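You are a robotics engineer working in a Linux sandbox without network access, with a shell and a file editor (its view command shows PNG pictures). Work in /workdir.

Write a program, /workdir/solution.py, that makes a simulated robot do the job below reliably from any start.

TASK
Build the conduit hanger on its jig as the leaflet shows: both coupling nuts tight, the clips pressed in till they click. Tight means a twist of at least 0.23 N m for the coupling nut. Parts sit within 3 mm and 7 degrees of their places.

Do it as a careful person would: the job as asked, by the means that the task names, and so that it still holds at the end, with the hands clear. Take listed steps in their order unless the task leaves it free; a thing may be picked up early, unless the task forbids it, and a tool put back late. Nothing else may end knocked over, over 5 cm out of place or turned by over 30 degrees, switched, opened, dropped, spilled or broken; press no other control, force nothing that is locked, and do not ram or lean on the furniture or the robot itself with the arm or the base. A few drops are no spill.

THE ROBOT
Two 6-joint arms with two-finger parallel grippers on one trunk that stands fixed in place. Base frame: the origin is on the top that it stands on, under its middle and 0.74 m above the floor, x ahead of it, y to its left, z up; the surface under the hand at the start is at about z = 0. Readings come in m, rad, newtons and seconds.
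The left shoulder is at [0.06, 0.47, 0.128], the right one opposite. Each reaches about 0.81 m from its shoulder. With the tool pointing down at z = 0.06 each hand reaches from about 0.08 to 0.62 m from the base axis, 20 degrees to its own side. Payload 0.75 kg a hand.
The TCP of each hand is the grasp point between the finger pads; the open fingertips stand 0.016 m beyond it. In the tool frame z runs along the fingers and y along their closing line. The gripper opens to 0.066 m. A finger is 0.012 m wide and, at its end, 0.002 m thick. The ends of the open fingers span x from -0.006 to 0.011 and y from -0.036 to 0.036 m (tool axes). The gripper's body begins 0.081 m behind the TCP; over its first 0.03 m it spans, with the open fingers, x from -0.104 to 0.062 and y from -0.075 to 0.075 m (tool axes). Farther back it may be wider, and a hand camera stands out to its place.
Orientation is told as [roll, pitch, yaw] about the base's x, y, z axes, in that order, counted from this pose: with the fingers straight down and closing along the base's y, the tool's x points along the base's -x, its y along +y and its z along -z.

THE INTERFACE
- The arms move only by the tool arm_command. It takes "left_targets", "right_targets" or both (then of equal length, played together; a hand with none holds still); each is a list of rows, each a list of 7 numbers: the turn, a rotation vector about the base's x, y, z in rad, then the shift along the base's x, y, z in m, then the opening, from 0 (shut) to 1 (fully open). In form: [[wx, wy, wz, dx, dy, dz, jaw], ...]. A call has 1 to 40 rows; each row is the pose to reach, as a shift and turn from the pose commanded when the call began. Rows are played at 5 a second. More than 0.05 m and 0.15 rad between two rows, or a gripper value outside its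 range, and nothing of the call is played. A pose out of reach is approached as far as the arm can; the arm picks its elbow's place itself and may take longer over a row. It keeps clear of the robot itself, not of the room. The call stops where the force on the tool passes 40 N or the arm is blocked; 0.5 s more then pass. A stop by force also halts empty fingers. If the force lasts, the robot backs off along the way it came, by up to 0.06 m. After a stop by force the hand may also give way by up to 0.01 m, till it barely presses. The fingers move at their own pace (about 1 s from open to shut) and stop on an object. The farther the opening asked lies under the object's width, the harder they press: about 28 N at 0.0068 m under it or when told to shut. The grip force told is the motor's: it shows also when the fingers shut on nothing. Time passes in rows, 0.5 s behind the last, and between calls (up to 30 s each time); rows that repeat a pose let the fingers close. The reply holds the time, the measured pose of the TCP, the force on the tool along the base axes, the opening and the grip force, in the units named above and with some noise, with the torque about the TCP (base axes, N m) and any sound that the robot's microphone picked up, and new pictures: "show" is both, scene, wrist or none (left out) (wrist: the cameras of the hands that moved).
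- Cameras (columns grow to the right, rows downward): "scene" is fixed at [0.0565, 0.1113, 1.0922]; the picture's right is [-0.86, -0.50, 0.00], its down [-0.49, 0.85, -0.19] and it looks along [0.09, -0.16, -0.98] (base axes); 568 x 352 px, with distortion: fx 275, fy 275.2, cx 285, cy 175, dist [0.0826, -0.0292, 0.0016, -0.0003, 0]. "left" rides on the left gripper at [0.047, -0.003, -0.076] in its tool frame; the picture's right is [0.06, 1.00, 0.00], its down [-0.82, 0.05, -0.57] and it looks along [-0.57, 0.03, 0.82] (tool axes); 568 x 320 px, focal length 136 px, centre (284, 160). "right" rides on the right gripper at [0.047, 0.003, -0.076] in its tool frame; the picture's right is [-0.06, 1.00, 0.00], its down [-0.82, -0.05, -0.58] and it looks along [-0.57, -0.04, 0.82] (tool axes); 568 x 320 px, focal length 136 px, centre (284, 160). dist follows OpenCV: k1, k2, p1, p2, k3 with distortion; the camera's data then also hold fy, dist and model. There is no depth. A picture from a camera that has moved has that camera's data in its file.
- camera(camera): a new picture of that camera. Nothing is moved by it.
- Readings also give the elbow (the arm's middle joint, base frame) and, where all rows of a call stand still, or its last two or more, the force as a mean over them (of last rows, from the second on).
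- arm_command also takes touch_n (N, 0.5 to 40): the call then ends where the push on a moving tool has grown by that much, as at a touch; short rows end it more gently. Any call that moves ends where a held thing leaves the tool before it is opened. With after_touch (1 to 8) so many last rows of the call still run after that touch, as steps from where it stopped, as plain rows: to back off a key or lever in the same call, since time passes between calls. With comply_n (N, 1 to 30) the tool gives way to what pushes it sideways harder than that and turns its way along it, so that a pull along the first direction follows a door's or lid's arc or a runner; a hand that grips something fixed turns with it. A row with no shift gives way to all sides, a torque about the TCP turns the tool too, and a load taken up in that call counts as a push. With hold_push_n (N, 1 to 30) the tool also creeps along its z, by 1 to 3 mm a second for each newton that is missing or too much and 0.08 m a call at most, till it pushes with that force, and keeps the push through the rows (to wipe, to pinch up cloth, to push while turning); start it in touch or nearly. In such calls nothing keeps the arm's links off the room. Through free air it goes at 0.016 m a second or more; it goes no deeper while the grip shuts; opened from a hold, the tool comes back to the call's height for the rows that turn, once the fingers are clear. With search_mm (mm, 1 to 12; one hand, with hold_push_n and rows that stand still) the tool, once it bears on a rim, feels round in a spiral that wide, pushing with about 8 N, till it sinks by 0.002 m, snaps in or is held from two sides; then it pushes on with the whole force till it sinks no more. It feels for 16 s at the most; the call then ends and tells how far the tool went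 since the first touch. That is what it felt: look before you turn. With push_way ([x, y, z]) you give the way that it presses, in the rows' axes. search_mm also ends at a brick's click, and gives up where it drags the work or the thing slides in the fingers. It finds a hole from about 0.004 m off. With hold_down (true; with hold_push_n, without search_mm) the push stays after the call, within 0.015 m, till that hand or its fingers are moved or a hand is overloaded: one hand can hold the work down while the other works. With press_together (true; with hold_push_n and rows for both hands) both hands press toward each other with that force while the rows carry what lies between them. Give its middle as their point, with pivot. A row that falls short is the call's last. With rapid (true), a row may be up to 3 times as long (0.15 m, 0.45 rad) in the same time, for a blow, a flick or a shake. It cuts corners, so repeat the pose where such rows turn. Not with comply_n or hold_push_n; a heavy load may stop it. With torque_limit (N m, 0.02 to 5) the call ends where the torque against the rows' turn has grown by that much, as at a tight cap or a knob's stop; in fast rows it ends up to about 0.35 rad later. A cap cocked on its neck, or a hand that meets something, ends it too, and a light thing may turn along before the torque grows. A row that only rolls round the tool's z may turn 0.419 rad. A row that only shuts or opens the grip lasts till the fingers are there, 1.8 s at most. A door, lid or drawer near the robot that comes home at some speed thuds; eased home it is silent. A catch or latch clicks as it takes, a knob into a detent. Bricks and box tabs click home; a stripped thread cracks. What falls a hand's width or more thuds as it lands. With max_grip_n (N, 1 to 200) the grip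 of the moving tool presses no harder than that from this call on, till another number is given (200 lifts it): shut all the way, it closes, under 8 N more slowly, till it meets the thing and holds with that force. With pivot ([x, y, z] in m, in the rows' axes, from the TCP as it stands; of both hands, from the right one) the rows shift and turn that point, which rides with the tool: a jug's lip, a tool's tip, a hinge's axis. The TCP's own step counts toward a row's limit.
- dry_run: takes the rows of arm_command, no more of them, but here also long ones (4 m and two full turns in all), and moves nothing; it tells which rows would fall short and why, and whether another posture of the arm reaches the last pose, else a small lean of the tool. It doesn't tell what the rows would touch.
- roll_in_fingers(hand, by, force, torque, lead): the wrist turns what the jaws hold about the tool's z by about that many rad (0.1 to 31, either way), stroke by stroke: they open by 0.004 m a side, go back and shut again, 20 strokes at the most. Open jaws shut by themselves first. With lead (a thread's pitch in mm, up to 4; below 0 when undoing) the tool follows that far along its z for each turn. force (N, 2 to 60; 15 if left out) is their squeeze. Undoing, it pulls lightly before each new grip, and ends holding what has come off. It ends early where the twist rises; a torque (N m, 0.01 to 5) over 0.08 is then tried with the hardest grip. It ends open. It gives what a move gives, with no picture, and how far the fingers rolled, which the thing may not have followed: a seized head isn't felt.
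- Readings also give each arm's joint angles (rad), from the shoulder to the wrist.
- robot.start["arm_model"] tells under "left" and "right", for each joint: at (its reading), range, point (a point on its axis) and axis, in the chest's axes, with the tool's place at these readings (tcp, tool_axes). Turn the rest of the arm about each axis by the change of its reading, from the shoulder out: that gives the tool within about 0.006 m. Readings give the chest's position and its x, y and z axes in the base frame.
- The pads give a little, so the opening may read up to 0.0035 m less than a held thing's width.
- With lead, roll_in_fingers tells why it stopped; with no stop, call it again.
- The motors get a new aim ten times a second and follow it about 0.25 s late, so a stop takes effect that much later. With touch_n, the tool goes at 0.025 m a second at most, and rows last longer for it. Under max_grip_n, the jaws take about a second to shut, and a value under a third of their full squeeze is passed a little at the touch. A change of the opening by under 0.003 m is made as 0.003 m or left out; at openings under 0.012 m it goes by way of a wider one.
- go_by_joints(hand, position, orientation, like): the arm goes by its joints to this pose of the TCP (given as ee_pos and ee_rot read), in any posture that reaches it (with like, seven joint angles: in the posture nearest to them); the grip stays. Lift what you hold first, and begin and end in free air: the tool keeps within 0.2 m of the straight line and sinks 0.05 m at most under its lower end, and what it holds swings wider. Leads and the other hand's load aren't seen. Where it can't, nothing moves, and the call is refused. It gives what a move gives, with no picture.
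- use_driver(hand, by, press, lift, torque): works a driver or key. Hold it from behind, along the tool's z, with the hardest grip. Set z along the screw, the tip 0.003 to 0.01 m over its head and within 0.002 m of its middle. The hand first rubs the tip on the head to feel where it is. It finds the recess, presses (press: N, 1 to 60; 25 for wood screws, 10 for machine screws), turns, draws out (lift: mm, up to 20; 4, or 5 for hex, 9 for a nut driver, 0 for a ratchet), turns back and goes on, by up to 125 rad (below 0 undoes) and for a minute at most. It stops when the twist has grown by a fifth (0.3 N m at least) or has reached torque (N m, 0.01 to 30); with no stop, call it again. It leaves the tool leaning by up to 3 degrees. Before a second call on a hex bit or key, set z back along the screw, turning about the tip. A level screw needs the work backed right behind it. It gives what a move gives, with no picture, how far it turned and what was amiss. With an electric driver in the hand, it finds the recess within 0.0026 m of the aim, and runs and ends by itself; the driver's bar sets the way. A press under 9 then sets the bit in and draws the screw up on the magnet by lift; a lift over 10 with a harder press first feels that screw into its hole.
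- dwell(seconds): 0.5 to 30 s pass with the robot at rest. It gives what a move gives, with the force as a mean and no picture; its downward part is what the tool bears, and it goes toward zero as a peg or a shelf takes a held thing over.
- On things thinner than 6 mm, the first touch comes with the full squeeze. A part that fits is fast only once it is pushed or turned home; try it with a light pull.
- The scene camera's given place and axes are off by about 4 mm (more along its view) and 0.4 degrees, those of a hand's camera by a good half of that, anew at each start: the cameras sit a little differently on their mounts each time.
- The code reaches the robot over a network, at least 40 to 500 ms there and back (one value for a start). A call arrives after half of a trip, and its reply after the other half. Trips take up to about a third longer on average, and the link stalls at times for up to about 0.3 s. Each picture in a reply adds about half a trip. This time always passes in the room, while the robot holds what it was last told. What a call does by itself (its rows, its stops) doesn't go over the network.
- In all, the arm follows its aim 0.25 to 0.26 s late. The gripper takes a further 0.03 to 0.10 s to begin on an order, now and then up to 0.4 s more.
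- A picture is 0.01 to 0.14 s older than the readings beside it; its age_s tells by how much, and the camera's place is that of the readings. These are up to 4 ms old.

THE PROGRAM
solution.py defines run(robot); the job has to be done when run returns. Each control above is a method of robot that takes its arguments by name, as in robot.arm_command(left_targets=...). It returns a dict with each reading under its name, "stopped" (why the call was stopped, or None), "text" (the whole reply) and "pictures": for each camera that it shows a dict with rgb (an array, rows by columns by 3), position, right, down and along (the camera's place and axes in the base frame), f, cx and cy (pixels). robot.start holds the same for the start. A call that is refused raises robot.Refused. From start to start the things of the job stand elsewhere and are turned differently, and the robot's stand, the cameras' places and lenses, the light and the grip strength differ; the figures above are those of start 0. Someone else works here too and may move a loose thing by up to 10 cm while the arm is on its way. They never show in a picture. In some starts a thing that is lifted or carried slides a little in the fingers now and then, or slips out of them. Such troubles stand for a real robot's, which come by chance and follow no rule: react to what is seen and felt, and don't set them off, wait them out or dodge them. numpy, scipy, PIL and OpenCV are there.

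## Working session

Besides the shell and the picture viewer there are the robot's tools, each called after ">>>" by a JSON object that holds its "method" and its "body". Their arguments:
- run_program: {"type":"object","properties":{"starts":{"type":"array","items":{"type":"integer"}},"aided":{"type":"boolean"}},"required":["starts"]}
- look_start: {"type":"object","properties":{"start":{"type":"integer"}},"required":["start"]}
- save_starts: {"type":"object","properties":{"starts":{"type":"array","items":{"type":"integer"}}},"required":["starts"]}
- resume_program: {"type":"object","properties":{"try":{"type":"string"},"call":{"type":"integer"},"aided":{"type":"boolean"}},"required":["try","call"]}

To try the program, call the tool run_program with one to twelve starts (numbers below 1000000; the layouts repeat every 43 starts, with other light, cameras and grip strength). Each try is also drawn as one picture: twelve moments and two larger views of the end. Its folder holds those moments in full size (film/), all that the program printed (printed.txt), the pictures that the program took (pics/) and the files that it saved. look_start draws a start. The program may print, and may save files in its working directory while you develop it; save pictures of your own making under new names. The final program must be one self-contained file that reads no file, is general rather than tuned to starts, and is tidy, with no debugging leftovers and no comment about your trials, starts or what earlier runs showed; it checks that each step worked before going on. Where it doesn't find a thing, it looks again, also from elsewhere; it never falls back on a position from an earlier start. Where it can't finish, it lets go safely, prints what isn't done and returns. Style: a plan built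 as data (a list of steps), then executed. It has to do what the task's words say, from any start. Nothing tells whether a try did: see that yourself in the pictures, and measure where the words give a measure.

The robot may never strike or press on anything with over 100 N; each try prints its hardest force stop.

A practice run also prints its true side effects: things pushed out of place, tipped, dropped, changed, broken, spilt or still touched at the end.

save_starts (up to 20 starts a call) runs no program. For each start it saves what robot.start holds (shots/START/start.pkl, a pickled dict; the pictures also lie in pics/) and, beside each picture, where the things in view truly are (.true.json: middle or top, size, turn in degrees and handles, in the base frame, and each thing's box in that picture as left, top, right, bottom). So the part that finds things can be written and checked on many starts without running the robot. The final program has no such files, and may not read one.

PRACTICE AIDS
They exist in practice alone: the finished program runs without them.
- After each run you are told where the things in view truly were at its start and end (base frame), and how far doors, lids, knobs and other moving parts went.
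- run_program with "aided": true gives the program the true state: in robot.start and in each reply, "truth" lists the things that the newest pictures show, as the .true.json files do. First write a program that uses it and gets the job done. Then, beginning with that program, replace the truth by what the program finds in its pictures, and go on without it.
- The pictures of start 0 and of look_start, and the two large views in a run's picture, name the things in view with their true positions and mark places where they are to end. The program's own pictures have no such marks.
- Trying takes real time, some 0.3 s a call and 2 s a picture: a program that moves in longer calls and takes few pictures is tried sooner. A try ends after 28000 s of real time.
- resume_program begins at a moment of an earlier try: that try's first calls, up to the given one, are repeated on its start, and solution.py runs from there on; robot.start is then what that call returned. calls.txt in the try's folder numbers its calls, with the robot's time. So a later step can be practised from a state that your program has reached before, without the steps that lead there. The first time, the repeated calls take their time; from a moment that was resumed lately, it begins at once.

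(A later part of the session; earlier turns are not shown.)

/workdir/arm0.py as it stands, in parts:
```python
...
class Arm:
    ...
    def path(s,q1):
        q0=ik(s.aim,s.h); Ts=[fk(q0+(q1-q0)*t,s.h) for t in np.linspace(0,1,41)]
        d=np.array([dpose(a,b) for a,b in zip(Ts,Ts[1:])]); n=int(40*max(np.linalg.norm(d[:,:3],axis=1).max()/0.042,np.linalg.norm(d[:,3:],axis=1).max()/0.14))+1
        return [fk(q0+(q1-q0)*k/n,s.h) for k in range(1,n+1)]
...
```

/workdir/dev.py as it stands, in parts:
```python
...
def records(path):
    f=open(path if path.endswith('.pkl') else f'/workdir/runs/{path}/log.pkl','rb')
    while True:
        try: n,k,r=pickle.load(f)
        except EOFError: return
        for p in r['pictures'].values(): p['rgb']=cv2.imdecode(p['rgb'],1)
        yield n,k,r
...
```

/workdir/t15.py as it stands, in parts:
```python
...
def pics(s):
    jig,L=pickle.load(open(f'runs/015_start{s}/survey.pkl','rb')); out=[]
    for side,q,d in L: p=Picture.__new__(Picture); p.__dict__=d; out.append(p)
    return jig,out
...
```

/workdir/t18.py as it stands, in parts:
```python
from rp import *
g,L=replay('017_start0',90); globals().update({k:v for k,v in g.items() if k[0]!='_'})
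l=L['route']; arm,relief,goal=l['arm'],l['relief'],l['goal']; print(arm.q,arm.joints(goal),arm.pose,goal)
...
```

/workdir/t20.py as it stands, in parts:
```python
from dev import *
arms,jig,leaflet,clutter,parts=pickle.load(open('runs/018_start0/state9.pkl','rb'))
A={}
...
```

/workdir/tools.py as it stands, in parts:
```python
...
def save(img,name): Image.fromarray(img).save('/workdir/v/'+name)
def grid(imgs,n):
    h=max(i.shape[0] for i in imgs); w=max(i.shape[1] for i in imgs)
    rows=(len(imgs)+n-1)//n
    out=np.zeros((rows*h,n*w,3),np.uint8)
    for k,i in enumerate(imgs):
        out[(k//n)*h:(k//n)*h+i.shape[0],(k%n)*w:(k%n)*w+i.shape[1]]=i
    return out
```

View /workdir/start0/pics/000_scene.png

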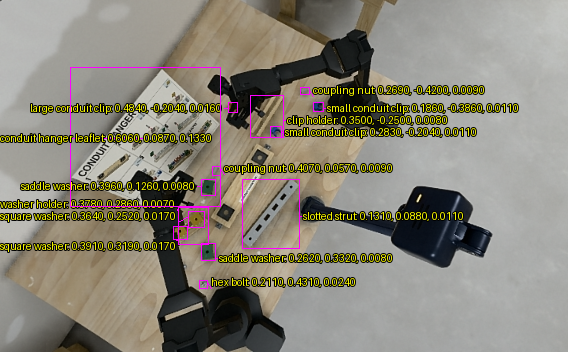

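```bash
cd /workdir; for r in 017 018 019 020 021; do echo "=== $r"; cut -c1-260 runs/${r}_start0/printed.txt | head -70; done | head -260
```

```text
=== 017
0.71 0.73 0.77 0.79 0.73 0.67 [-3.3 3.4 -11 -14 4.9 -34]
0.74 0.73 0.78 0.72 0.63 [-4.7 -7.6 7.0 -24 41 12]
== step 0 call 17 cpu 11
study bolt 0 0.67 0.60 0.60 [-3.6 -5.9 -12 0.2 -0.1 0.1] 0.4906088246676613
 take left pitch 0 w 10 0.51 [-0.5 -1.0 -18 0.6 0.6 -0.1] miss [-0.8 -0.6 -0.2] gap 8.0
  held 0.56 49 [-2.6 -25 0.7 -1.0 0.1 -0.1] seat 0.38 584 [0.2 0.0 0.2 0.4] miss [23 1.4 -0.3 -0.6 0.7 -12]
  held 0.56 48 [-0.0 -4.0 0.0 -0.2 0.0 -0.0] seat 0.33 590 [-1.2 -0.4 0.2 0.9] miss [8.8 0.5 -2.2 -0.5 0.7 0.9]
  held 0.48 46 [-0.1 -3.2 -0.1 -0.2 0.0 -0.0] seat 0.36 579 [-1.2 -0.3 -1.0 1.0] miss [4.3 -3.4 -2.1 0.3 -0.6 0.9]
  held 0.53 46 [-0.2 -1.6 -0.0 -0.0 0.0 -0.0] seat 0.31 590 [-0.4 -0.2 0.2 0.9] miss [3.3 -0.3 6.6 0.4 1.5 -0.1]
  held 0.58 44 [-0.2 -4.6 -0.0 -0.2 0.0 -0.0] seat 0.36 554 [-1.1 -0.2 -0.9 1.1] miss [-1.0 1.2 0.9 -0.3 -1.4 0.4]
 in [0.8 -0.7 -2.0 -0.0 0.1 1.1] None f [1.1, -1.6, 1.4] t ["left joints allow a turn about the tool's z of: [2.269, -3.665]"]
 left 0.75 [-1.6 -0.2 -22 0.0 1.1 -0.1]
   truth [280 175  42] 26.0 0 mine [278 170 43]
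== step 1 call 33 cpu 17
study bolt 0 0.63 0.59 0.62 [-1.5 -5.4 -36 0.1 -0.0 0.1] 0.17790898701456534
 take left pitch -15 w 10 0.58 [-0.5 -0.6 -20 0.3 0.2 -0.0] miss [-0.7 -0.5 -0.2] gap 8.0
  held 0.69 21 [-0.2 1.3 0.3 -0.5 0.0 -0.3] seat 0.52 228 [1.7 0.2 -0.4 -0.2] miss [-4.9 -5.8 3.6 2.3 -2.2 -8.0]
  held 0.51 21 [0.1 0.5 -0.0 0.1 0.0 0.1] seat 0.52 233 [1.3 0.5 -0.4 -0.0] miss [4.7 0.8 -7.5 -1.7 0.4 -0.5]
  held 0.46 21 [0.0 -0.0 0.0 0.0 0.0 0.0] seat 0.50 219 [2.6 0.1 -0.5 -0.2] miss [1.4 2.0 5.3 -0.2 0.7 0.5]
  held 0.42 21 [0.1 -3.8 0.0 0.0 0.0 0.1] seat 0.48 259 [1.8 0.2 -0.6 -0.1] miss [-7.6 -1.3 0.6 -0.5 -1.1 1.8]
  held 0.43 21 [0.1 -0.5 0.0 -0.0 0.0 -0.0] seat 0.53 237 [1.8 0.4 -0.5 -0.1] miss [1.8 -5.3 -3.2 1.5 0.7 0.2]
 in [-9.7 -2.1 5.7 0.4 -2.1 4.9] None f [1.5, -0.3, 8.0] t ["left joints allow a turn about the tool's z of: [5.585, -0.349]"]
  held 0.62 16 [-0.1 -27 0.1 -1.9 -0.0 -0.9] seat 0.50 225 [2.3 0.3 -0.6 -0.2] miss [-27 1.8 4.3 -0.6 -1.8 -13]
  held 0.50 16 [-0.0 6.6 0.0 -0.0 0.0 -0.1] seat 0.53 206 [1.4 0.4 -0.6 -0.1] miss [2.3 -4.8 -1.7 0.6 0.0 0.8]
  held 0.51 16 [-0.0 4.0 0.0 0.0 -0.0 -0.0] seat 0.55 198 [2.0 0.4 -0.6 -0.1] miss [6.3 -2.2 -0.7 0.6 0.2 0.5]
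  held 0.41 18 [-0.0 6.9 0.0 0.0 -0.0 -0.1] seat 0.55 201 [0.9 0.4 -0.5 0.0] miss [13 -2.3 -1.6 0.7 0.5 0.5]
  held 0.48 16 [-0.0 -3.2 -0.0 0.1 -0.0 0.1] seat 0.53 174 [0.8 0.5 -0.5 -0.0] miss [-6.7 3.7 -2.6 -0.1 -0.0 -0.6]
 in [-1.6 2.9 5.3 0.1 -0.5 3.7] None f [0.7, -3.3, 7.7] t ["left joints allow a turn about the tool's z of: [5.585, -0.349]"]
  held 0.62 16 [-0.0 -5.3 0.1 -0.2 0.0 -0.1] seat 0.52 221 [1.8 0.3 -0.6 -0.2] miss [-14 -2.6 -4.1 0.7 -1.5 -10]
  held 0.45 16 [-0.1 -4.0 0.0 0.1 -0.0 0.1] seat 0.54 225 [0.4 0.3 -0.5 -0.2] miss [-4.1 1.1 4.0 -0.3 -1.1 1.1]
  held 0.46 16 [0.0 6.1 0.0 -0.1 0.0 -0.1] seat 0.59 175 [0.5 0.4 -0.7 -0.1] miss [12 -1.8 -4.1 0.3 1.4 -1.7]
  held 0.56 16 [-0.1 -1.1 0.0 0.1 -0.0 0.1] seat 0.53 220 [1.7 0.2 -0.5 -0.2] miss [-2.1 4.1 3.6 -0.0 -0.3 0.1]
 in [-11 -0.5 -1.8 0.1 -0.8 3.7] None f [-0.1, -1.0, 6.3] t ["left joints allow a turn about the tool's z of: [5.585, -0.349]"]
  held 0.47 18 [0.0 -5.1 0.0 -0.3 0.0 -0.2] seat 0.47 220 [1.4 0.0 -0.4 -0.2] miss [-5.4 2.1 2.2 0.4 -1.4 -12]
  held 0.48 18 [-0.0 3.7 0.0 -0.1 -0.0 -0.1] seat 0.56 202 [2.3 0.3 -0.5 -0.1] miss [6.4 0.4 5.1 -0.3 0.6 -0.1]
  held 0.51 18 [-0.0 0.3 -0.0 -0.1 -0.0 -0.0] seat 0.62 152 [0.7 0.3 -0.2 -0.1] miss [0.3 -0.1 -5.7 -0.3 0.5 0.9]
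  held 0.39 18 [-0.1 -2.9 0.0 0.1 -0.0 0.1] seat 0.53 217 [1.4 0.4 -0.6 -0.0] miss [-9.5 -4.5 -4.7 0.4 -1.3 0.9]
  held 0.50 18 [-0.0 1.7 -0.0 -0.1 -0.0 -0.1] seat 0.56 194 [2.3 0.2 -0.8 -0.1] miss [5.2 2.6 6.7 -0.6 1.0 -1.3]
 in [-9.5 -0.9 0.2 0.0 -1.5 3.7] None f [0.3, -0.6, 6.3] t ["left joints allow a turn about the tool's z of: [5.585, -0.349]"]
 left 0.82 [1.3 -0.0 -3.6 0.3 0.5 -0.0]
   truth [280 -75  42] -90.0 0 mine [274 -80 42]
== step 2 call 66 cpu 24
study square washer 0 0.82 0.63 0.64 [-8.4 -4.9 -0.0 0.0 -0.0 -0.0] 14.650026212112389
 take left pitch -0 w 41 0.58 [0.2 0.8 -7.7 -0.3 0.2 -0.2] miss [-0.6 0.2 -1.0] gap 40.3
  held 0.69 151 [1.5 6.0 -6.3 -0.1 -0.0 0.1] seat 0.36 498 [-2.6 -0.6 0.0 0.9] miss [-9.6 1.6 -16 -0.1 0.9 -6.3]
  held 0.67 149 [-0.1 -0.2 -0.6 0.0 0.0 0.0] seat 0.35 512 [-2.3 -0.6 0.2 0.8] miss [3.7 0.7 1.7 -0.1 0.1 -0.4]
 in [1.2 2.8 -1.6 0.3 -0.4 0.3] None f [0.6, 0.3, 1.2] t ["left joints allow a turn about the tool's z of: [2.269, -3.665]"]
 home [1.5 2.9 -0.5 0.1 -0.2 -0.8] None f [1.1, -0.3, 1.4] t ["left joints allow a turn about the tool's z of: [2.269, -3.665]"]
 left 0.61 [0.7 -0.1 -5.9 0.1 0.0 -0.4]
   truth [279 175  27] 180.0 0 mine [277 171 28]
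== step 3 call 78 cpu 26
study square washer 0 0.83 0.69 0.69 [9.1 3.6 0.3 -0.0 0.0 0.0] 14.653234153247961
 take left pitch 15 w 41 0.70 [-0.3 0.5 -4.8 0.0 -0.4 -0.3] miss [0.1 -1.4 -0.4] gap 40.3
  held 0.74 148 [1.5 -1.2 3.9 -0.1 -0.0 -0.5] seat 0.43 434 [5.2 0.1 0.2 1.1] miss [-0.4 1.4 8.3 -0.0 -0.5 -5.3]
  held 0.75 150 [0.2 0.1 0.5 -0.0 -0.0 0.0] seat 0.46 419 [4.4 -0.2 0.1 1.6] miss [-6.2 1.3 0.4 -0.3 0.0 2.6]
 in [5.2 -1.5 -0.3 0.2 1.5 -1.4] None f [4.0, -8.5, -0.3] t ["left joints allow a turn about the tool's z of: [2.443, -3.491]"]
 home [3.8 2.5 -3.1 -0.1 0.4 -1.3] None f [0.2, -2.3, 1.1] t ["left joints allow a turn about the tool's z of: [2.443, -3.491]"]
 left 0.56 [1.5 -0.3 -1.9 -0.3 0.7 -0.7]
   truth [279 -75  27] -180.0 0 mine [274 -80 29]
== step 4 call 90 cpu 28
study strut 0 0.70 0.66 0.67 [1.1 5.3 0.0 -0.1 0.0 -0.0] -0.3022893658414963
 take left pitch -30 w 41 0.83 [-5.4 0.6 1.2 0.0 -0.0 0.5] miss [-0.4 -0.7 0.7] gap 40.9
Traceback (most recent call last):
  File "solution.py", line 1363, in run
    def run(robot): _run(Recorder(robot)); print('cpu %.0f'%_tm.process_time())
                    ~~~~^^^^^^^^^^^^^^^^^
=== 018
== step 4 call 0 cpu 2
study strut 0 0.70 0.66 0.67 [1.5 5.7 -0.2 -0.1 0.0 0.0] -0.44565584880885556
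 take left pitch -30 w 41 0.82 [-5.8 0.4 -1.1 0.4 -0.5 0.8] miss [0.2 -0.6 0.4] gap 40.9
  held 0.62 726 [-3.1 5.3 -4.1 0.7 0.2 -0.7] seat 0.49 89 [1.9 0.3 -0.0 -0.0]
  held 0.69 733 [0.6 -6.1 0.4 -0.8 -0.0 0.2] seat 0.37 120 [1.2 -0.2 0.2 -0.0]
   truth [279  51  61] -90.0 0 mine [128 85 11]
   hover [0.4 2.6 -1.1 -0.6 -0.5 0.7]
   hover [-0.8 2.9 0.9 0.1 -0.4 0.8]
 in [-1.2 -3.2 -4.5 0.4 -0.1 0.6] None f [1.7, -0.7, -0.9] t []
   truth [280  50  52] -90.0 1 mine [128 85 11]
 home [-1.4 -3.3 -5.6 0.1 -1.1 0.5] None f [0.0, 0.5, 1.0] t []
 left 0.79 [-0.9 -0.5 -4.4 0.3 -1.2 0.5]
   truth [280  49  41] -90.0 0 mine [276 46 41]
== step 5 call 15 cpu 12
study saddle washer 0 0.84 0.61 0.63 [8.8 -11 1.9 0.1 0.1 0.0] 0.38931223368756424
 take left pitch 0 w 52 0.64 [-0.1 0.3 -3.4 -0.1 -0.0 -0.3] miss [-0.2 -0.1 -0.2] gap 51.8
  held 0.64 200 [-0.2 -6.1 2.8 -0.1 -0.0 -0.3] seat 0.66 406 [-1.8 0.4 -0.6 0.4]
  held 0.60 199 [-0.0 0.3 0.5 0.0 0.0 -0.0] seat 0.62 454 [-1.1 0.4 -0.3 0.4]
   truth [281 175  69] 90.0 0 mine [393 120 8.1]
   hover [1.2 4.6 0.9 -0.6 -0.3 0.0]
 in [3.9 -0.7 -2.2 -0.2 -0.5 0.1] None f [0.7, -0.8, -0.2] t []
   truth [280 174  58] 90.0 1 mine [393 120 8.1]
 home [2.0 -2.1 -1.8 0.0 -0.5 -0.1] None f [-0.2, -1.7, 8.5] t []
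 left 0.65 [-0.1 -0.1 1.9 0.1 -0.8 -0.1]
   truth [281 174  49] 90.0 0 mine [278 170 49]
== step 6 call 28 cpu 22
study saddle washer 0 0.88 0.76 0.76 [3.8 -1.3 0.2 0.0 0.0 0.0] 0.6617602988566262
 take left pitch 15 w 52 0.51 [0.5 -0.3 -8.3 -0.7 -0.2 -0.5] miss [-0.2 0.3 0.1] gap 51.8
  held 0.69 202 [0.2 0.1 -4.8 0.2 -0.0 -0.0] seat 0.72 286 [-1.2 0.1 -0.6 0.2]
  held 0.58 199 [-0.1 0.5 -0.2 -0.0 0.0 0.0] seat 0.71 248 [-0.3 -0.0 -0.4 0.2]
   truth [281 174  49] 90.0 0 mine [262 327 8.1]
   hover [-5.6 -2.6 3.8 1.2 -0.8 2.2]
   hover [-1.3 -0.7 -2.0 -1.0 -0.8 2.4]
   hover [0.8 -1.2 3.4 -0.1 -0.1 -0.8]
 in [-0.1 -0.9 -0.3 -0.0 0.1 1.4] None f [0.4, -0.3, 0.0] t []
   truth [281 174  49] 90.0 0 mine [262 327 8.1]
 home [-2.9 -3.0 0.2 0.4 -0.5 1.6] None f [1.0, -2.2, -0.2] t []
 left 0.78 [0.4 -0.2 0.0 0.5 -0.7 -0.0]
   truth [280 -76  49] 90.0 0 mine [274 -80 49]
== step 7 call 44 cpu 30
study coupling nut 1 0.39 0.45 0.43 [-6.3 15 -0.1 -0.1 -0.0 0.1] 8.837413257559444
 take right pitch 53 w 20 0.54 [-0.4 -0.0 0.3 -1.9 2.6 0.5] miss [0.6 0.1 0.1] gap 18.5
  held 0.47 86 [1.2 19 0.4 0.2 -0.1 -1.6]  left 0.53 [0.3 0.5 -10 0.6 0.5 0.0]
   truth [410  56  15] -90.0 0 mine [403 51 15]
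 take left pitch -0 w 17 0.54 [0.3 -0.1 -8.5 2.0 -2.2 0.1] miss [0.6 -0.1 0.6] gap 16.1
  held 0.64 75 [1.9 3.8 -1.3 -0.4 0.1 -1.0] seat 0.48 840 [-3.1 0.7 -0.9 0.1]
  held 0.64 73 [0.1 -0.5 -0.2 0.0 -0.0 -0.1] seat 0.47 836 [-3.4 0.5 -1.0 0.3]
   truth [281 174  88] -30.0 0 mine [406 49 15]
   hover [-1.7 2.0 4.8 -0.6 -0.4 -1.1]
   hover [2.7 2.4 1.0 -0.5 0.5 -0.5]
   hover [2.9 1.9 1.4 0.0 0.7 -0.2]
   hover [1.7 -0.8 -3.2 -0.1 0.5 -0.7]
 on [2.6 2.6 -1.5 0.7 -0.3 0.8] None f [-1.1, 1.3, 15.5] t []
   truth [281 174  80] -31.0 1 mine [406 49 15]
call 68
 roll 534.9 [1.4 -19 2827 0.2 0.3 -1.6] 0.0658 None f [-0.8, -0.2, -0.6] t ['fingers rolled: 16.057', 'strokes: 6']
   truth [280 175  77] 133.0 0 mine [406 49 15]
 roll 603.9 [0.4 -24 2893 0.2 0.8 -4.2] 0.0262 None f [-0.8, 1.0, -0.6] t ['fingers rolled: 18.85', 'strokes: 7']
   truth [280 175  72] 137.0 0 mine [406 49 15]
 roll 634.2 [1.0 33 -1610 2.7 0.9 -1.5] 0.0465 the twist at the wrist rose to the torque asked for f [-0.6, 1.1, 0.0] t ['fingers rolled: 2.077', 'strokes: 3', 'stopped: the twist at the wrist rose to the torque asked for']
   truth [280 175  72] 121.0 0 mine [406 49 15]
 left 0.32 [0.1 -0.4 -5.9 -0.6 0.4 0.0]
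   truth [280 175  72] 121.0 0 mine [278 169 72]
== step 8 call 74 cpu 35
study coupling nut 1 0.49 0.54 0.51 [-6.7 5.5 3.8 0.0 -0.1 0.1] 9.297549104714632
 take right pitch -37 w 20 0.39 [-0.3 -0.1 9.3 0.0 -0.9 -0.0] miss [-0.3 0.7 -0.4] gap 18.5
  held 0.51 77 [-1.9 -1.6 2.8 -0.9 -0.1 -0.8]  left 0.50 [-0.0 0.0 -23 0.1 0.7 0.0]
 take right pitch -0 w 17 0.69 [0.3 -0.3 8.9 -0.4 0.1 0.1] miss [-0.4 0.3 -0.6] gap 16.1
  held 0.67 76 [-1.4 11 0.1 0.3 -0.1 0.3] seat 0.46 863 [-3.3 -0.4 -0.7 0.2]
  held 0.68 74 [-0.3 1.6 0.1 0.0 -0.0 0.0] seat 0.47 837 [-2.9 -0.1 -0.7 0.4]
=== 019
== step 8 call 0 cpu 3
study coupling nut 1 0.48 0.51 0.55 [-1.0 0.3 -0.6 0.0 0.0 0.2] 9.552226159633067
 take right pitch -37 w 20 0.41 [-0.1 -0.0 6.1 0.2 -0.6 -0.1] miss [0.4 0.9 -0.2] gap 18.5
  held 0.40 103 [-1.6 3.8 1.5 -0.8 -0.2 0.5]  left 0.46 [-0.0 0.2 -4.2 -0.6 0.1 -0.1]
 take right pitch 0 w 17 0.48 [0.2 -0.3 -1.1 -0.3 -1.1 -0.0] miss [0.1 -0.1 -0.1] gap 16.1
  held 0.65 75 [-0.5 1.2 0.5 -0.7 -0.1 -0.4] seat 0.63 763 [-1.6 -0.7 0.2 0.9]
  held 0.62 75 [-0.5 -4.9 0.2 -0.2 0.0 0.1] seat 0.64 759 [-1.5 -0.4 0.5 0.7]
   truth [279 -74  86] 123.0 179 mine [259 -426 15]
   hover [0.1 0.2 -2.7 0.9 -0.0 1.3]
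   hover [-1.4 1.0 0.1 -1.1 -0.6 -0.8]
   hover [2.7 0.7 -0.8 0.2 0.7 1.7]
   hover [2.4 0.9 -0.6 -0.3 -0.1 -0.9]
 on [-2.4 -0.9 0.8 0.0 -0.3 1.0] None f [0.1, 0.1, 8.8] t []
   truth [280 -75  80] 123.0 180 mine [259 -426 15]
call 22 [1.1 0.4 1.5 0.0 1.2 -2.6]
 roll 5.24 710.3 True q5 2.576 lag 0.006 [-0.4 -0.1 -0.1] gap 16.1 [0.02, 0.0, 0.06] None f [0.1, 0.3, 6.4] t []
   truth [280 -75  79] -177.0 180 mine [259 -426 15]
 roll -5.24 715.9 True q5 -2.650 lag -0.003 [-0.0 -1.6 -2.1] gap 30.1 [0.13, -0.03, -0.01] None f [-1.8, -3.2, 0.6] t []
 roll 5.24 723.8 True q5 2.580 lag 0.008 [0.1 -0.3 -1.2] gap 16.1 [0.01, -0.04, 0.06] None f [-3.4, -5.0, -0.5] t []
   truth [280 -74  78] -116.0 180 mine [259 -426 15]
 roll -5.24 729.2 True q5 -2.645 lag -0.003 [-0.2 1.1 -0.5] gap 30.1 [0.04, -0.06, -0.01] None f [-1.5, -1.4, -0.2] t []
 roll 5.24 737.1 True q5 2.580 lag 0.005 [-0.2 -0.7 -0.3] gap 16.1 [0.15, 0.01, 0.05] None f [1.1, 2.3, -0.8] t []
   truth [280 -74  78] -57.0 179 mine [259 -426 15]
 roll -5.24 742.6 True q5 -2.641 lag -0.010 [0.4 -1.6 0.4] gap 30.1 [0.04, 0.05, 0.0] None f [0.7, 2.4, -0.5] t []
 roll 5.24 750.5 True q5 2.594 lag 0.004 [0.2 0.1 -0.5] gap 16.1 [-0.19, 0.01, 0.05] None f [-0.7, -3.8, 0.6] t []
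   truth [280 -74  76] 3.0 179 mine [259 -426 15]
 roll -5.24 756.0 True q5 -2.632 lag -0.006 [-0.2 1.5 -0.2] gap 30.1 [0.0, -0.06, -0.02] None f [-1.0, -1.5, -0.2] t []
 roll 5.24 763.9 True q5 2.592 lag 0.007 [-0.6 -0.8 -0.7] gap 16.1 [0.03, -0.07, 0.03] None f [1.7, 4.0, -0.9] t []
   truth [280 -75  76] 63.0 180 mine [259 -426 15]
 roll -5.24 769.3 True q5 -2.635 lag -0.003 [0.0 -1.3 0.5] gap 30.1 [-0.13, 0.07, 0.02] None f [2.4, 3.7, 0.7] t []
 roll 5.24 777.1 True q5 2.599 lag 0.004 [0.2 0.3 -0.4] gap 16.1 [-0.24, 0.11, 0.06] None f [-0.5, -3.1, 1.4] t []
   truth [281 -75  73] 122.0 179 mine [259 -426 15]
 roll -5.24 782.5 True q5 -2.627 lag -0.005 [0.0 2.1 -0.5] gap 30.1 [-0.03, 0.08, -0.06] None f [0.3, -0.6, 0.3] t []
 roll 5.24 789.2 False q5 0.992 lag 1.611 [-0.3 -0.8 -1.1] gap 16.4 [-0.14, 0.05, -0.33] stopped in row 14 (right hand): the torque grew by the amount asked; the commanded pose is now the measured one f [2.0, 2.8, 0.1] t ['stopped in row 14 (right hand): the t
   truth [280 -75  73] -89.0 180 mine [259 -426 15]
call 53
dwell [-0.4 -1.1 -1.1] 0.9774885284322502 [0.04, 0.05, -0.14] None f [0.8, 3.0, 0.3] t []
 roll 0.03 792.8 True q5 0.981 lag 0.041 [-0.5 -1.2 -1.2] gap 16.1 [0.16, -0.05, -0.02] None f [0.3, -0.5, -0.1] t []
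 roll 0.03 794.5 True q5 1.009 lag 0.042 [-0.5 -1.2 -1.1] gap 16.1 [0.18, -0.05, 0.11] None f [-2.4, -2.1, 0.2] t []
 roll 0.03 796.1 True q5 1.030 lag 0.051 [-0.6 -1.2 -1.1] gap 16.1 [0.19, -0.03, 0.18] None f [-0.9, -2.2, -0.2] t []
 roll 0.03 797.8 True q5 1.059 lag 0.053 [-0.8 -1.3 -1.1] gap 16.1 [0.23, -0.05, 0.18] None f [-1.1, -1.5, 0.5] t []
 roll 0.03 799.4 True q5 1.079 lag 0.063 [-0.7 -1.3 -1.1] gap 16.1 [0.01, -0.03, 0.27] None f [-1.2, -1.5, -0.2] t []
 roll 0.03 801.0 True q5 1.113 lag 0.059 [-0.9 -1.1 -1.4] gap 16.1 [-0.01, -0.02, 0.32] None f [-1.0, -0.9, -1.5] t []
 roll 0.03 802.7 True q5 1.139 lag 0.063 [-0.9 -1.1 -1.4] gap 16.4 [0.04, 0.01, 0.36] None f [-0.4, -1.8, 0.5] t []
 roll 0.03 804.3 True q5 1.175 lag 0.056 [-1.1 -1.0 -1.5] gap 16.4 [0.0, -0.02, 0.31] None f [-0.2, -1.1, -0.4] t []
 left 0.32 [-0.6 0.3 63 0.4 -2.0 0.0]
   truth [280 -75  72] -90.0 180 mine [274 -79 72]
== step 9 call 65 cpu 10
cpu 10
=== 020
0 0.988 0.03 0.0161 27.8 [0.2728, -0.068, 0.0882]  None []
1 1.025 0.1 0.0161 28.3 [0.2728, -0.068, 0.0883]  None []
2 1.056 0.23 0.0161 28.3 [0.2728, -0.0681, 0.0883] [('cou', -88.0)] None []
3 1.091 0.25 0.0161 27.6 [0.2726, -0.0681, 0.0883]  None []
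4 1.129 0.36 0.0164 28.2 [0.2726, -0.0681, 0.0882]  None []
5 1.18 0.29 0.0164 28.0 [0.272, -0.068, 0.0886] [('cou', -90.0)] None []
6 1.216 0.33 0.0168 27.8 [0.2719, -0.0679, 0.0886]  None []
7 1.253 0.31 0.0168 28.4 [0.2718, -0.0678, 0.0886]  None []
8 1.3 0.26 0.0171 28.0 [0.2716, -0.0677, 0.0885] [('cou', -91.0)] None []
9 1.337 0.3 0.0171 28.0 [0.2714, -0.0676, 0.0885]  None []
10 1.381 0.27 0.0175 28.1 [0.2709, -0.0675, 0.0884]  None []
11 1.417 0.25 0.0175 27.9 [0.2707, -0.0673, 0.0884] [('cou', -92.0)] None []
12 1.463 0.19 0.0175 28.0 [0.2704, -0.0671, 0.0884]  None []
13 1.511 0.22 0.0178 27.9 [0.2699, -0.067, 0.0884]  None []
14 1.557 0.09 0.0171 28.2 [0.2693, -0.0664, 0.0883] [('cou', -92.0)] None []
15 1.595 0.14 0.0171 27.7 [0.2692, -0.066, 0.0883]  None []
16 1.637 0.05 0.0171 27.9 [0.2687, -0.0655, 0.0886]  None []
17 1.677 0.11 0.0168 28.0 [0.2684, -0.0651, 0.0886] [('cou', -92.0)] None []
18 1.726 -0.06 0.0164 28.5 [0.2681, -0.0645, 0.0886]  None []
19 1.766 -0.03 0.0161 28.3 [0.2681, -0.0641, 0.0886]  None []
20 1.801 0.07 0.0157 28.0 [0.2679, -0.0637, 0.0886] [('cou', -92.0)] None []
21 1.84 0.12 0.0154 28.1 [0.2676, -0.0632, 0.0886]  None []
22 1.878 0.12 0.0154 27.8 [0.2675, -0.0627, 0.0886]  None []
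23 1.922 0.16 0.015 28.1 [0.2673, -0.0625, 0.0886] [('cou', -92.0)] None []
24 1.951 0.18 0.015 27.9 [0.2673, -0.0622, 0.0886]  None []
25 1.995 0.21 0.015 28.1 [0.2669, -0.0614, 0.0887]  None []
26 2.046 0.07 0.0147 27.9 [0.2669, -0.0612, 0.0888] [('cou', -92.0)] None []
27 2.075 0.25 0.0147 28.1 [0.2667, -0.061, 0.0889]  None []
28 2.117 0.24 0.0147 28.1 [0.2665, -0.0608, 0.0891]  None []
29 2.152 0.19 0.0147 27.8 [0.2663, -0.0604, 0.0892] [('cou', -92.0)] None []
=== 021
== 0 5 [4.0 5.0 -0.2 -0.4 -0.1 -0.9] 0.0161
0.18/16.1 0.25/16.1 0.27/16.4 0.32/16.4 0.32/16.4 0.28/16.8 0.26/17.1 0.27/17.1 0.31/17.5 0.25/17.5 0.25/17.5 [-1.7 0.7 -0.4]
   truth [280 -75  72] -93.0 180 mine [274 -81 72]
== 3.4 16 [-2.5 3.9 0.5 -0.9 -0.1 -1.6] 0.0164
0.22/16.1 0.33/16.4 0.40/16.4 0.39/16.8 0.32/17.1 0.34/17.1 0.32/17.5 0.31/17.8 0.28/17.8 0.31/18.2 0.27/18.2 [1.3 -1.6 -0.3]
   truth [280 -75  72] -97.0 180 mine [274 -81 72]
== 3.4 5 [-1.3 -0.4 -1.2 -0.3 -0.2 -4.5] 0.0161
0.28/16.1 0.35/16.4 0.19/16.4 0.24/16.4 0.24/16.4 0.30/16.4 0.25/16.4 0.34/16.4 0.32/16.4 0.34/16.4 0.35/16.4 [-0.1 -1.1 -0.0]
   truth [280 -75  72] -117.0 180 mine [274 -81 72]
== 6 16 [1.4 -0.0 4.1 0.2 -0.3 -0.7] 0.0161
0.22/16.1 0.34/16.1 0.38/16.4 0.36/16.4 0.33/16.8 0.35/17.1 0.32/17.1 0.29/17.5 0.31/17.5 0.23/17.8 0.27/17.8 [3.0 -1.6 -0.2]
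   truth [280 -75  72] -118.0 180 mine [274 -81 72]
== 1.7 16 [-1.0 0.1 0.8 -0.4 -0.3 -0.6] 0.0161
0.34/16.1 0.39/16.4 0.45/16.8 0.37/16.8 0.42/17.1 0.39/17.5 0.39/17.8 0.35/17.8 0.37/18.2 0.32/18.2 0.28/18.2 [-0.9 -1.0 -0.3]
   truth [280 -75  72] -118.0 180 mine [274 -81 72]
cpu 3
```

```bash
cd /workdir; cat tools.py; cat mk.sh; cat plan_test.py; cat t15.py; python - <<'E'
from dev import *
import collections,re
c=collections.Counter()
for run in ['017_start0','018_start0','019_start0','020_start0','021_start0']:
    for n,k,r in records(run):
        if 'text' in r:
            for l in r['text'].split('\n'):
                if not l.startswith(('left_','right_','time','chest','truth','picture')): c[re.sub(r'-?\d+\.?\d*','#',l)[:250]]+=1
            if r['stopped']: c['STOP '+re.sub(r'-?\d+\.?\d*','#',r['stopped'])[:250]]+=1
for l,n in c.most_common(30): print(n,l)
print(r.keys())
E
```

```text
import pickle, numpy as np, cv2, json
from PIL import Image
def load(s): return pickle.load(open(f'/workdir/shots/{s}/start.pkl','rb'))
def truth(s): 
    out={}
    for c in ('scene','left','right'):
        for t in json.load(open(f'/workdir/shots/{s}/pics/000_{c}.true.json'))['things']:
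            out[(t['name'],tuple(t['centre']))]=t
    return list(out.values())
def up(img,k): return cv2.resize(img,None,fx=k,fy=k,interpolation=cv2.INTER_CUBIC)
def save(img,name): Image.fromarray(img).save('/workdir/v/'+name)
def grid(imgs,n):
    h=max(i.shape[0] for i in imgs); w=max(i.shape[1] for i in imgs)
    rows=(len(imgs)+n-1)//n
    out=np.zeros((rows*h,n*w,3),np.uint8)
    for k,i in enumerate(imgs):
        out[(k//n)*h:(k//n)*h+i.shape[0],(k%n)*w:(k%n)*w+i.shape[1]]=i
    return out
# usage: mk.sh FIRST LAST [statefile]
python - "$@" <<'P' > /tmp/head.py
import sys
print('FIRST, LAST = %s, %s' % (sys.argv[1], sys.argv[2]))
if len(sys.argv) > 3:
    import zlib,base64; print('import zlib,base64; STATE = zlib.decompress(base64.b64decode(%r))' % base64.b64encode(zlib.compress(open(sys.argv[3], 'rb').read())))
P
cat src/*.py /tmp/head.py exp0.py exp.py rec.py > solution.py
from dev import *
import time
NAMES={'hex bolt':'bolt','slotted strut':'strut','small conduit clip':'small clip','large conduit clip':'large clip'}
class FakeArm(Arm):
    def __init__(s,side): s.side=side; s.errors=np.zeros(14); s.held=None; s.gap=s.opening=.066; s.q=joints_for(tool_pose([.27,.45*SIDE[side],.22]),side)
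def true_parts(T):
    out=[]
    for t in T:
        n=NAMES.get(t['name'],t['name'])
        if n in KINDS:
            k=KINDS[n]; lying=t['tilt']>45; yaw=t['yaw']*DEG+(np.pi/2 if lying else 0)
            r=k.rests[1 if lying else 0]; out.append(Part(k,frame(rot_z(yaw),[*t['centre'][:2],max(0,t['centre'][2]-carry(r,k.solid.centre)[2]) if (lying or 'square' in n) else 0])@r))
    return out
def true_bench(s):
    T=truth(s); b=Bench(); b.parts=true_parts(T)
    for t in T:
        P=frame(rot_z(t['yaw']*DEG),t['centre'])
        if 'leaflet' in t['name']: b.stand_leaflet(P@frame(rot_z(np.pi/2)))
        if t['name'] in('spanner','clip holder'): b.clutter|=footprint(carry(P,np.c_[rectangle(*t['size'][:2]),np.zeros(4)]))
    return b

ST=[('bolt',-125,18),('bolt',125,18),('square washer',-125,27.1),('square washer',125,27.1),('strut',0,30.4),('saddle washer',-125,40.8),('saddle washer',125,40.8),('coupling nut',-125,60),('coupling nut',125,60),('small clip',-75,42.4),('large clip',-25,42.4),('large clip',25,42.4),('small clip',75,42.4)]
if __name__=='__main__':
  J=pickle.load(open('jigs.pkl','rb')); tot=0
  for s in eval(sys.argv[1]):
    b=true_bench(s); b.jig=frame(rot_z(J[s][2]*DEG),[*J[s][:2],0]); arms=[FakeArm(x) for x in SIDE]; out=[]; t0=time.time()
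    for name,x,z in ST:
        goal=b.jig@shift(x*MM,0,z*MM); ps=[p for p in b.parts if p.kind.name==name and not p.fitted]
        if not ps: out.append('?'); continue
        p=min(ps,key=lambda p:length(p.middle-goal[:3,3])); txt=''
        for n in range(6):
            try: tr=next_transfer(arms,b,p,[goal]+([goal@frame(rot_z(a*DEG)) for a in (20,40)] if p.kind.threaded else []))
            except Trouble as e: txt+='FAIL:%s(%.2f,%.2f)'%(name,*p.middle[:2]); break
            a=tr.arm; tot+=1; txt+=a.side[0].upper()+'*'*int(tr.skewed)
            try:
                T=tr.source@inverse(tr.grasp); a.gap=a.opening=tr.width+SPARE_GAP; route(a,Relief(b),T@shift(z=-BACK_OFF)); a.q=a.joints(shift(z=.03)@T); a.held=p; a.grasp=tr.grasp; a.gap=a.opening=tr.width
                T=tr.target@inverse(tr.grasp); route(a,Relief(b,p),shift(z=.05 if tr.final else .03)@T); a.q=a.joints(T@shift(z=-BACK_OFF))
            except Trouble as e: txt+='!way'
            a.held=None; p.pose=tr.target
            if tr.final: break
        p.pose=goal; p.fitted=True; out.append(txt)
    print(s,' '.join(out),'%.0fs'%(time.time()-t0),flush=True)
  print(tot)
from dev import *
def ortho(pics,z=0,res=1.5e-3,x=(-.2,.7),y=(-.75,.75)):
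    X,Y=np.meshgrid(np.arange(x[1],x[0],-res),np.arange(y[1],y[0],-res),indexing='ij'); P=np.c_[X.ravel(),Y.ravel(),np.full(X.size,z)]
    best=np.full(len(P),np.inf); out=np.zeros((len(P),3),np.uint8)
    for p in pics:
        c=carry(inverse(p.pose),P); u=p.pixels(c); ok=p.shows(u)&(c[:,2]>.02); d=np.linalg.norm(c,axis=1); k=ok&(d<best); best[k]=d[k]
        out[k]=sampled(p.rgb,u.reshape(*X.shape,2)).reshape(-1,3)[k].clip(0,255)
    return out.reshape(*X.shape,3)
def pics(s):
    jig,L=pickle.load(open(f'runs/015_start{s}/survey.pkl','rb')); out=[]
    for side,q,d in L: p=Picture.__new__(Picture); p.__dict__=d; out.append(p)
    return jig,out
if __name__=='__main__': save(ortho(pics(5)[1]),'a.png')Traceback (most recent call last):
  File "<stdin>", line 5, in <module>
  File "/workdir/dev.py", line 17, in records
    f=open(path if path.endswith('.pkl') else f'/workdir/runs/{path}/log.pkl','rb')
FileNotFoundError: [Errno 2] No such file or directory: '/workdir/runs/020_start0/log.pkl'
```

```bash
cd /workdir; ls runs/0{17,18,19,20,21}_start0; cut -c1-260 runs/018_start0/printed.txt | tail -40; python - <<'E'
from dev import *
import collections,re,os
c=collections.Counter()
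for run in ['017_start0','018_start0','019_start0','015_start5']:
    if not os.path.exists(f'runs/{run}/log.pkl'): continue
    for n,k,r in records(run):
        if 'text' in r:
            for l in r['text'].split('\n'):
                if not l.startswith(('left_','right_','time','chest','truth','picture')): c[re.sub(r'-?\d+\.?\d*','#',l)[:250]]+=1
            if r['stopped']: c['STOP '+re.sub(r'-?\d+\.?\d*','#',r['stopped'])[:250]]+=1
for l,n in c.most_common(30): print(n,l)
print(r.keys())
E
```

```text
runs/017_start0:
calls.txt
film
film.png
log.pkl
pics
printed.txt
solution.py
state0.pkl
state1.pkl
state2.pkl
state3.pkl
state4.pkl

runs/018_start0:
calls.txt
film
film.png
log.pkl
pics
printed.txt
solution.py
state10.pkl
state4.pkl
state5.pkl
state6.pkl
state7.pkl
state8.pkl
state9.pkl

runs/019_start0:
calls.txt
film
film.png
log.pkl
pics
printed.txt
solution.py
state8.pkl
state9.pkl

runs/020_start0:
calls.txt
film
film.png
pics
printed.txt
solution.py

runs/021_start0:
calls.txt
film
film.png
log.pkl
pics
printed.txt
solution.py
   truth [280 -74  86] 30.0 180 mine [260 -424 15]
   hover [2.1 5.1 -3.6 -0.0 -0.3 0.4]
 on [5.1 -5.3 0.1 0.6 0.4 1.2] None f [-0.6, 0.9, 12.3] t []
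   truth [280 -75  80] 30.0 180 mine [260 -424 15]
call 93
 roll 767.1 [-1.6 1.6 -109 2.3 3.3 19] 0.0 the grip shut on nothing f [0.7, 0.0, 0.7] t ['fingers rolled: 6.859', 'strokes: 4', 'stopped: the grip shut on nothing']
   truth [280 -75  79] -29.0 180 mine [260 -424 15]
 roll 769.5 [-2.2 1.8 -109 2.3 3.3 18] 0.0 the jaws are shut, and hold nothing f [-0.4, -0.6, 0.5] t ['fingers rolled: 0.0', 'strokes: 0', 'stopped: the jaws are shut, and hold nothing']
   truth [280 -75  79] -29.0 180 mine [260 -424 15]
 roll 771.8 [-2.5 2.0 -109 2.2 3.3 18] 0.0 the jaws are shut, and hold nothing f [0.8, -0.5, 1.3] t ['fingers rolled: 0.0', 'strokes: 0', 'stopped: the jaws are shut, and hold nothing']
   truth [280 -75  79] -29.0 180 mine [260 -424 15]
 left 0.47 [-0.4 0.4 -4.6 2.5 -0.5 0.2]
   truth [280 -75  79] -29.0 180 mine [274 -80 72]
== step 9 call 99 cpu 41
study small clip 1 0.71 0.40 0.42 [23 113 1.9 -1.0 0.3 -1.4] 11.950957901277427
 take right pitch -15 w 31 0.39 [0.6 0.6 8.5 -1.1 0.4 -0.1] miss [0.6 -0.4 0.9] gap 29.7
  held 0.29 177 [0.2 55 -2.0 0.4 0.0 -0.5]  left 0.37 [0.7 -0.0 -8.5 -0.3 -2.4 -0.0]
   truth [406   3  11] -179.0 90 mine [400 -0.0 11]
 take left pitch 45 w 31 0.54 [0.2 0.3 -25 0.5 -1.4 0.0] miss [-0.4 -0.3 0.6] gap 30.1
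  held 0.56 147 [1.1 5.3 -0.8 0.1 -0.0 1.0] seat 0.47 255 [-1.8 -0.3 -0.4 0.2]
  held 0.58 141 [0.1 -3.7 -0.1 -0.1 0.0 -0.0] seat 0.40 316 [-0.8 -0.4 -0.4 0.4]
   truth [281 124  75] -90.0 1 mine [401 -3.7 11]
   hover [4.2 -2.7 1.0 -0.1 -0.5 0.3]
 in [-1.3 5.4 1.0 -0.3 -0.2 -2.3] None f [-2.5, 1.1, 1.0] t []
   truth [280 125  63] -90.0 2 mine [401 -3.7 11]
call 118
 push 0.003 [-3.9 7.2 -2.7 -0.2 -0.1 -0.0] None f [1.5, 1.4, 7.8] t []
  held 0.58 148 [0.1 -7.1 0.6 -0.2 -0.0 0.2]    truth [280 125  62] -90.0 2 mine [401 -3.7 11]
 push 0.01 [-10 5.8 -4.7 -0.2 -1.0 -0.5] None f [1.5, 1.5, 17.1] t []
  held 0.65 126 [2.2 -3.9 1.8 -0.2 -0.1 0.2]    truth [280 124  62] -90.0 1 mine [401 -3.7 11]
 push 0.018 [-18 7.9 -2.7 0.3 -0.2 -1.6] None f [1.6, 5.7, 26.2] t ['heard: snap']
  held 0.60 128 [-1.8 -10 1.9 0.1 0.0 -0.7]    truth [281 124  61] -90.0 1 mine [401 -3.7 11]
 push 0.028 [-30 5.3 3.4 0.2 -0.4 -5.2] None f [-2.8, 7.5, 28.5] t []
  held 0.62 132 [-0.7 14 0.1 2.2 0.0 -0.7]    truth [281 124  61] -90.0 0 mine [401 -3.7 11]
 push 0.04 [-32 7.6 6.0 0.5 -0.4 -5.9] stopped in row 13 (left hand): the force on the tool passed its limit at 42 N (the readings are from after the stop); the commanded pose is now the measured one f [0.1, 0.4, 1.1] t ['stops so far: 1, the hardest at 42 N',
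  held 0.62 133 [0.9 -9.0 1.4 0.6 -0.1 -0.8]    truth [281 124  61] -90.0 1 mine [401 -3.7 11]
 left 0.68 [0.1 -0.5 3.5 0.2 -0.5 -0.1]
   truth [281 124  61] -90.0 0 mine [277 120 61]
== step 10 call 126 cpu 47
cpu 47
182 left joints allow a turn about the tool's z of: [#, #]
128 right joints allow a turn about the tool's z of: [#, #]
6 fingers rolled: #
6 strokes: #
4 stops so far: #, the hardest at # N
2 stopped: the jaws are shut, and hold nothing
2 STOP the jaws are shut, and hold nothing
1 stopped: the twist at the wrist rose to the torque asked for
1 STOP the twist at the wrist rose to the torque asked for
1 stopped: the grip shut on nothing
1 STOP the grip shut on nothing
1 heard: snap
1 stopped in row # (left hand): the force on the tool passed its limit at # N (the readings are from after the stop); the commanded pose is now the measured one
1 STOP stopped in row # (left hand): the force on the tool passed its limit at # N (the readings are from after the stop); the commanded pose is now the measured one
1 stopped in row # (right hand): the torque grew by the amount asked; the commanded pose is now the measured one
1 STOP stopped in row # (right hand): the torque grew by the amount asked; the commanded pose is now the measured one
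dict_keys(['stopped', 'text', 'time_s', 'left_ee_pos', 'left_ee_rot', 'left_wrist_force', 'left_mean force', 'left_wrist_torque', 'left_finger_gap', 'left_gripper_force', 'left_joint angles', 'left_elbow', 'right_ee_pos', 'right_ee_rot', 'right_wrist_force', 'right_mean force', 'right_wrist_torque', 'right_finger_gap', 'right_gripper_force', 'right_joint angles', 'right_elbow', "right joints allow a turn about the tool's z of", 'chest position', 'chest axes', 'pictures'])
```

```bash
cd /workdir; ls v | head -80; ls pics | head; python - <<'E'
from dev import *
from t15 import pics
# find the survey picture that shows the leaflet largest
for s in (5,):
    jig,P=pics(s)
    print(len(P))
    save(grid([p.rgb for p in P[:20]],4),'a.png')
E
```

```text
a.png
b.png
c.png
c0.png
c10.png
c3.png
c30.png
c5.png
c8.png
clips.png
d.png
o.png
20
```

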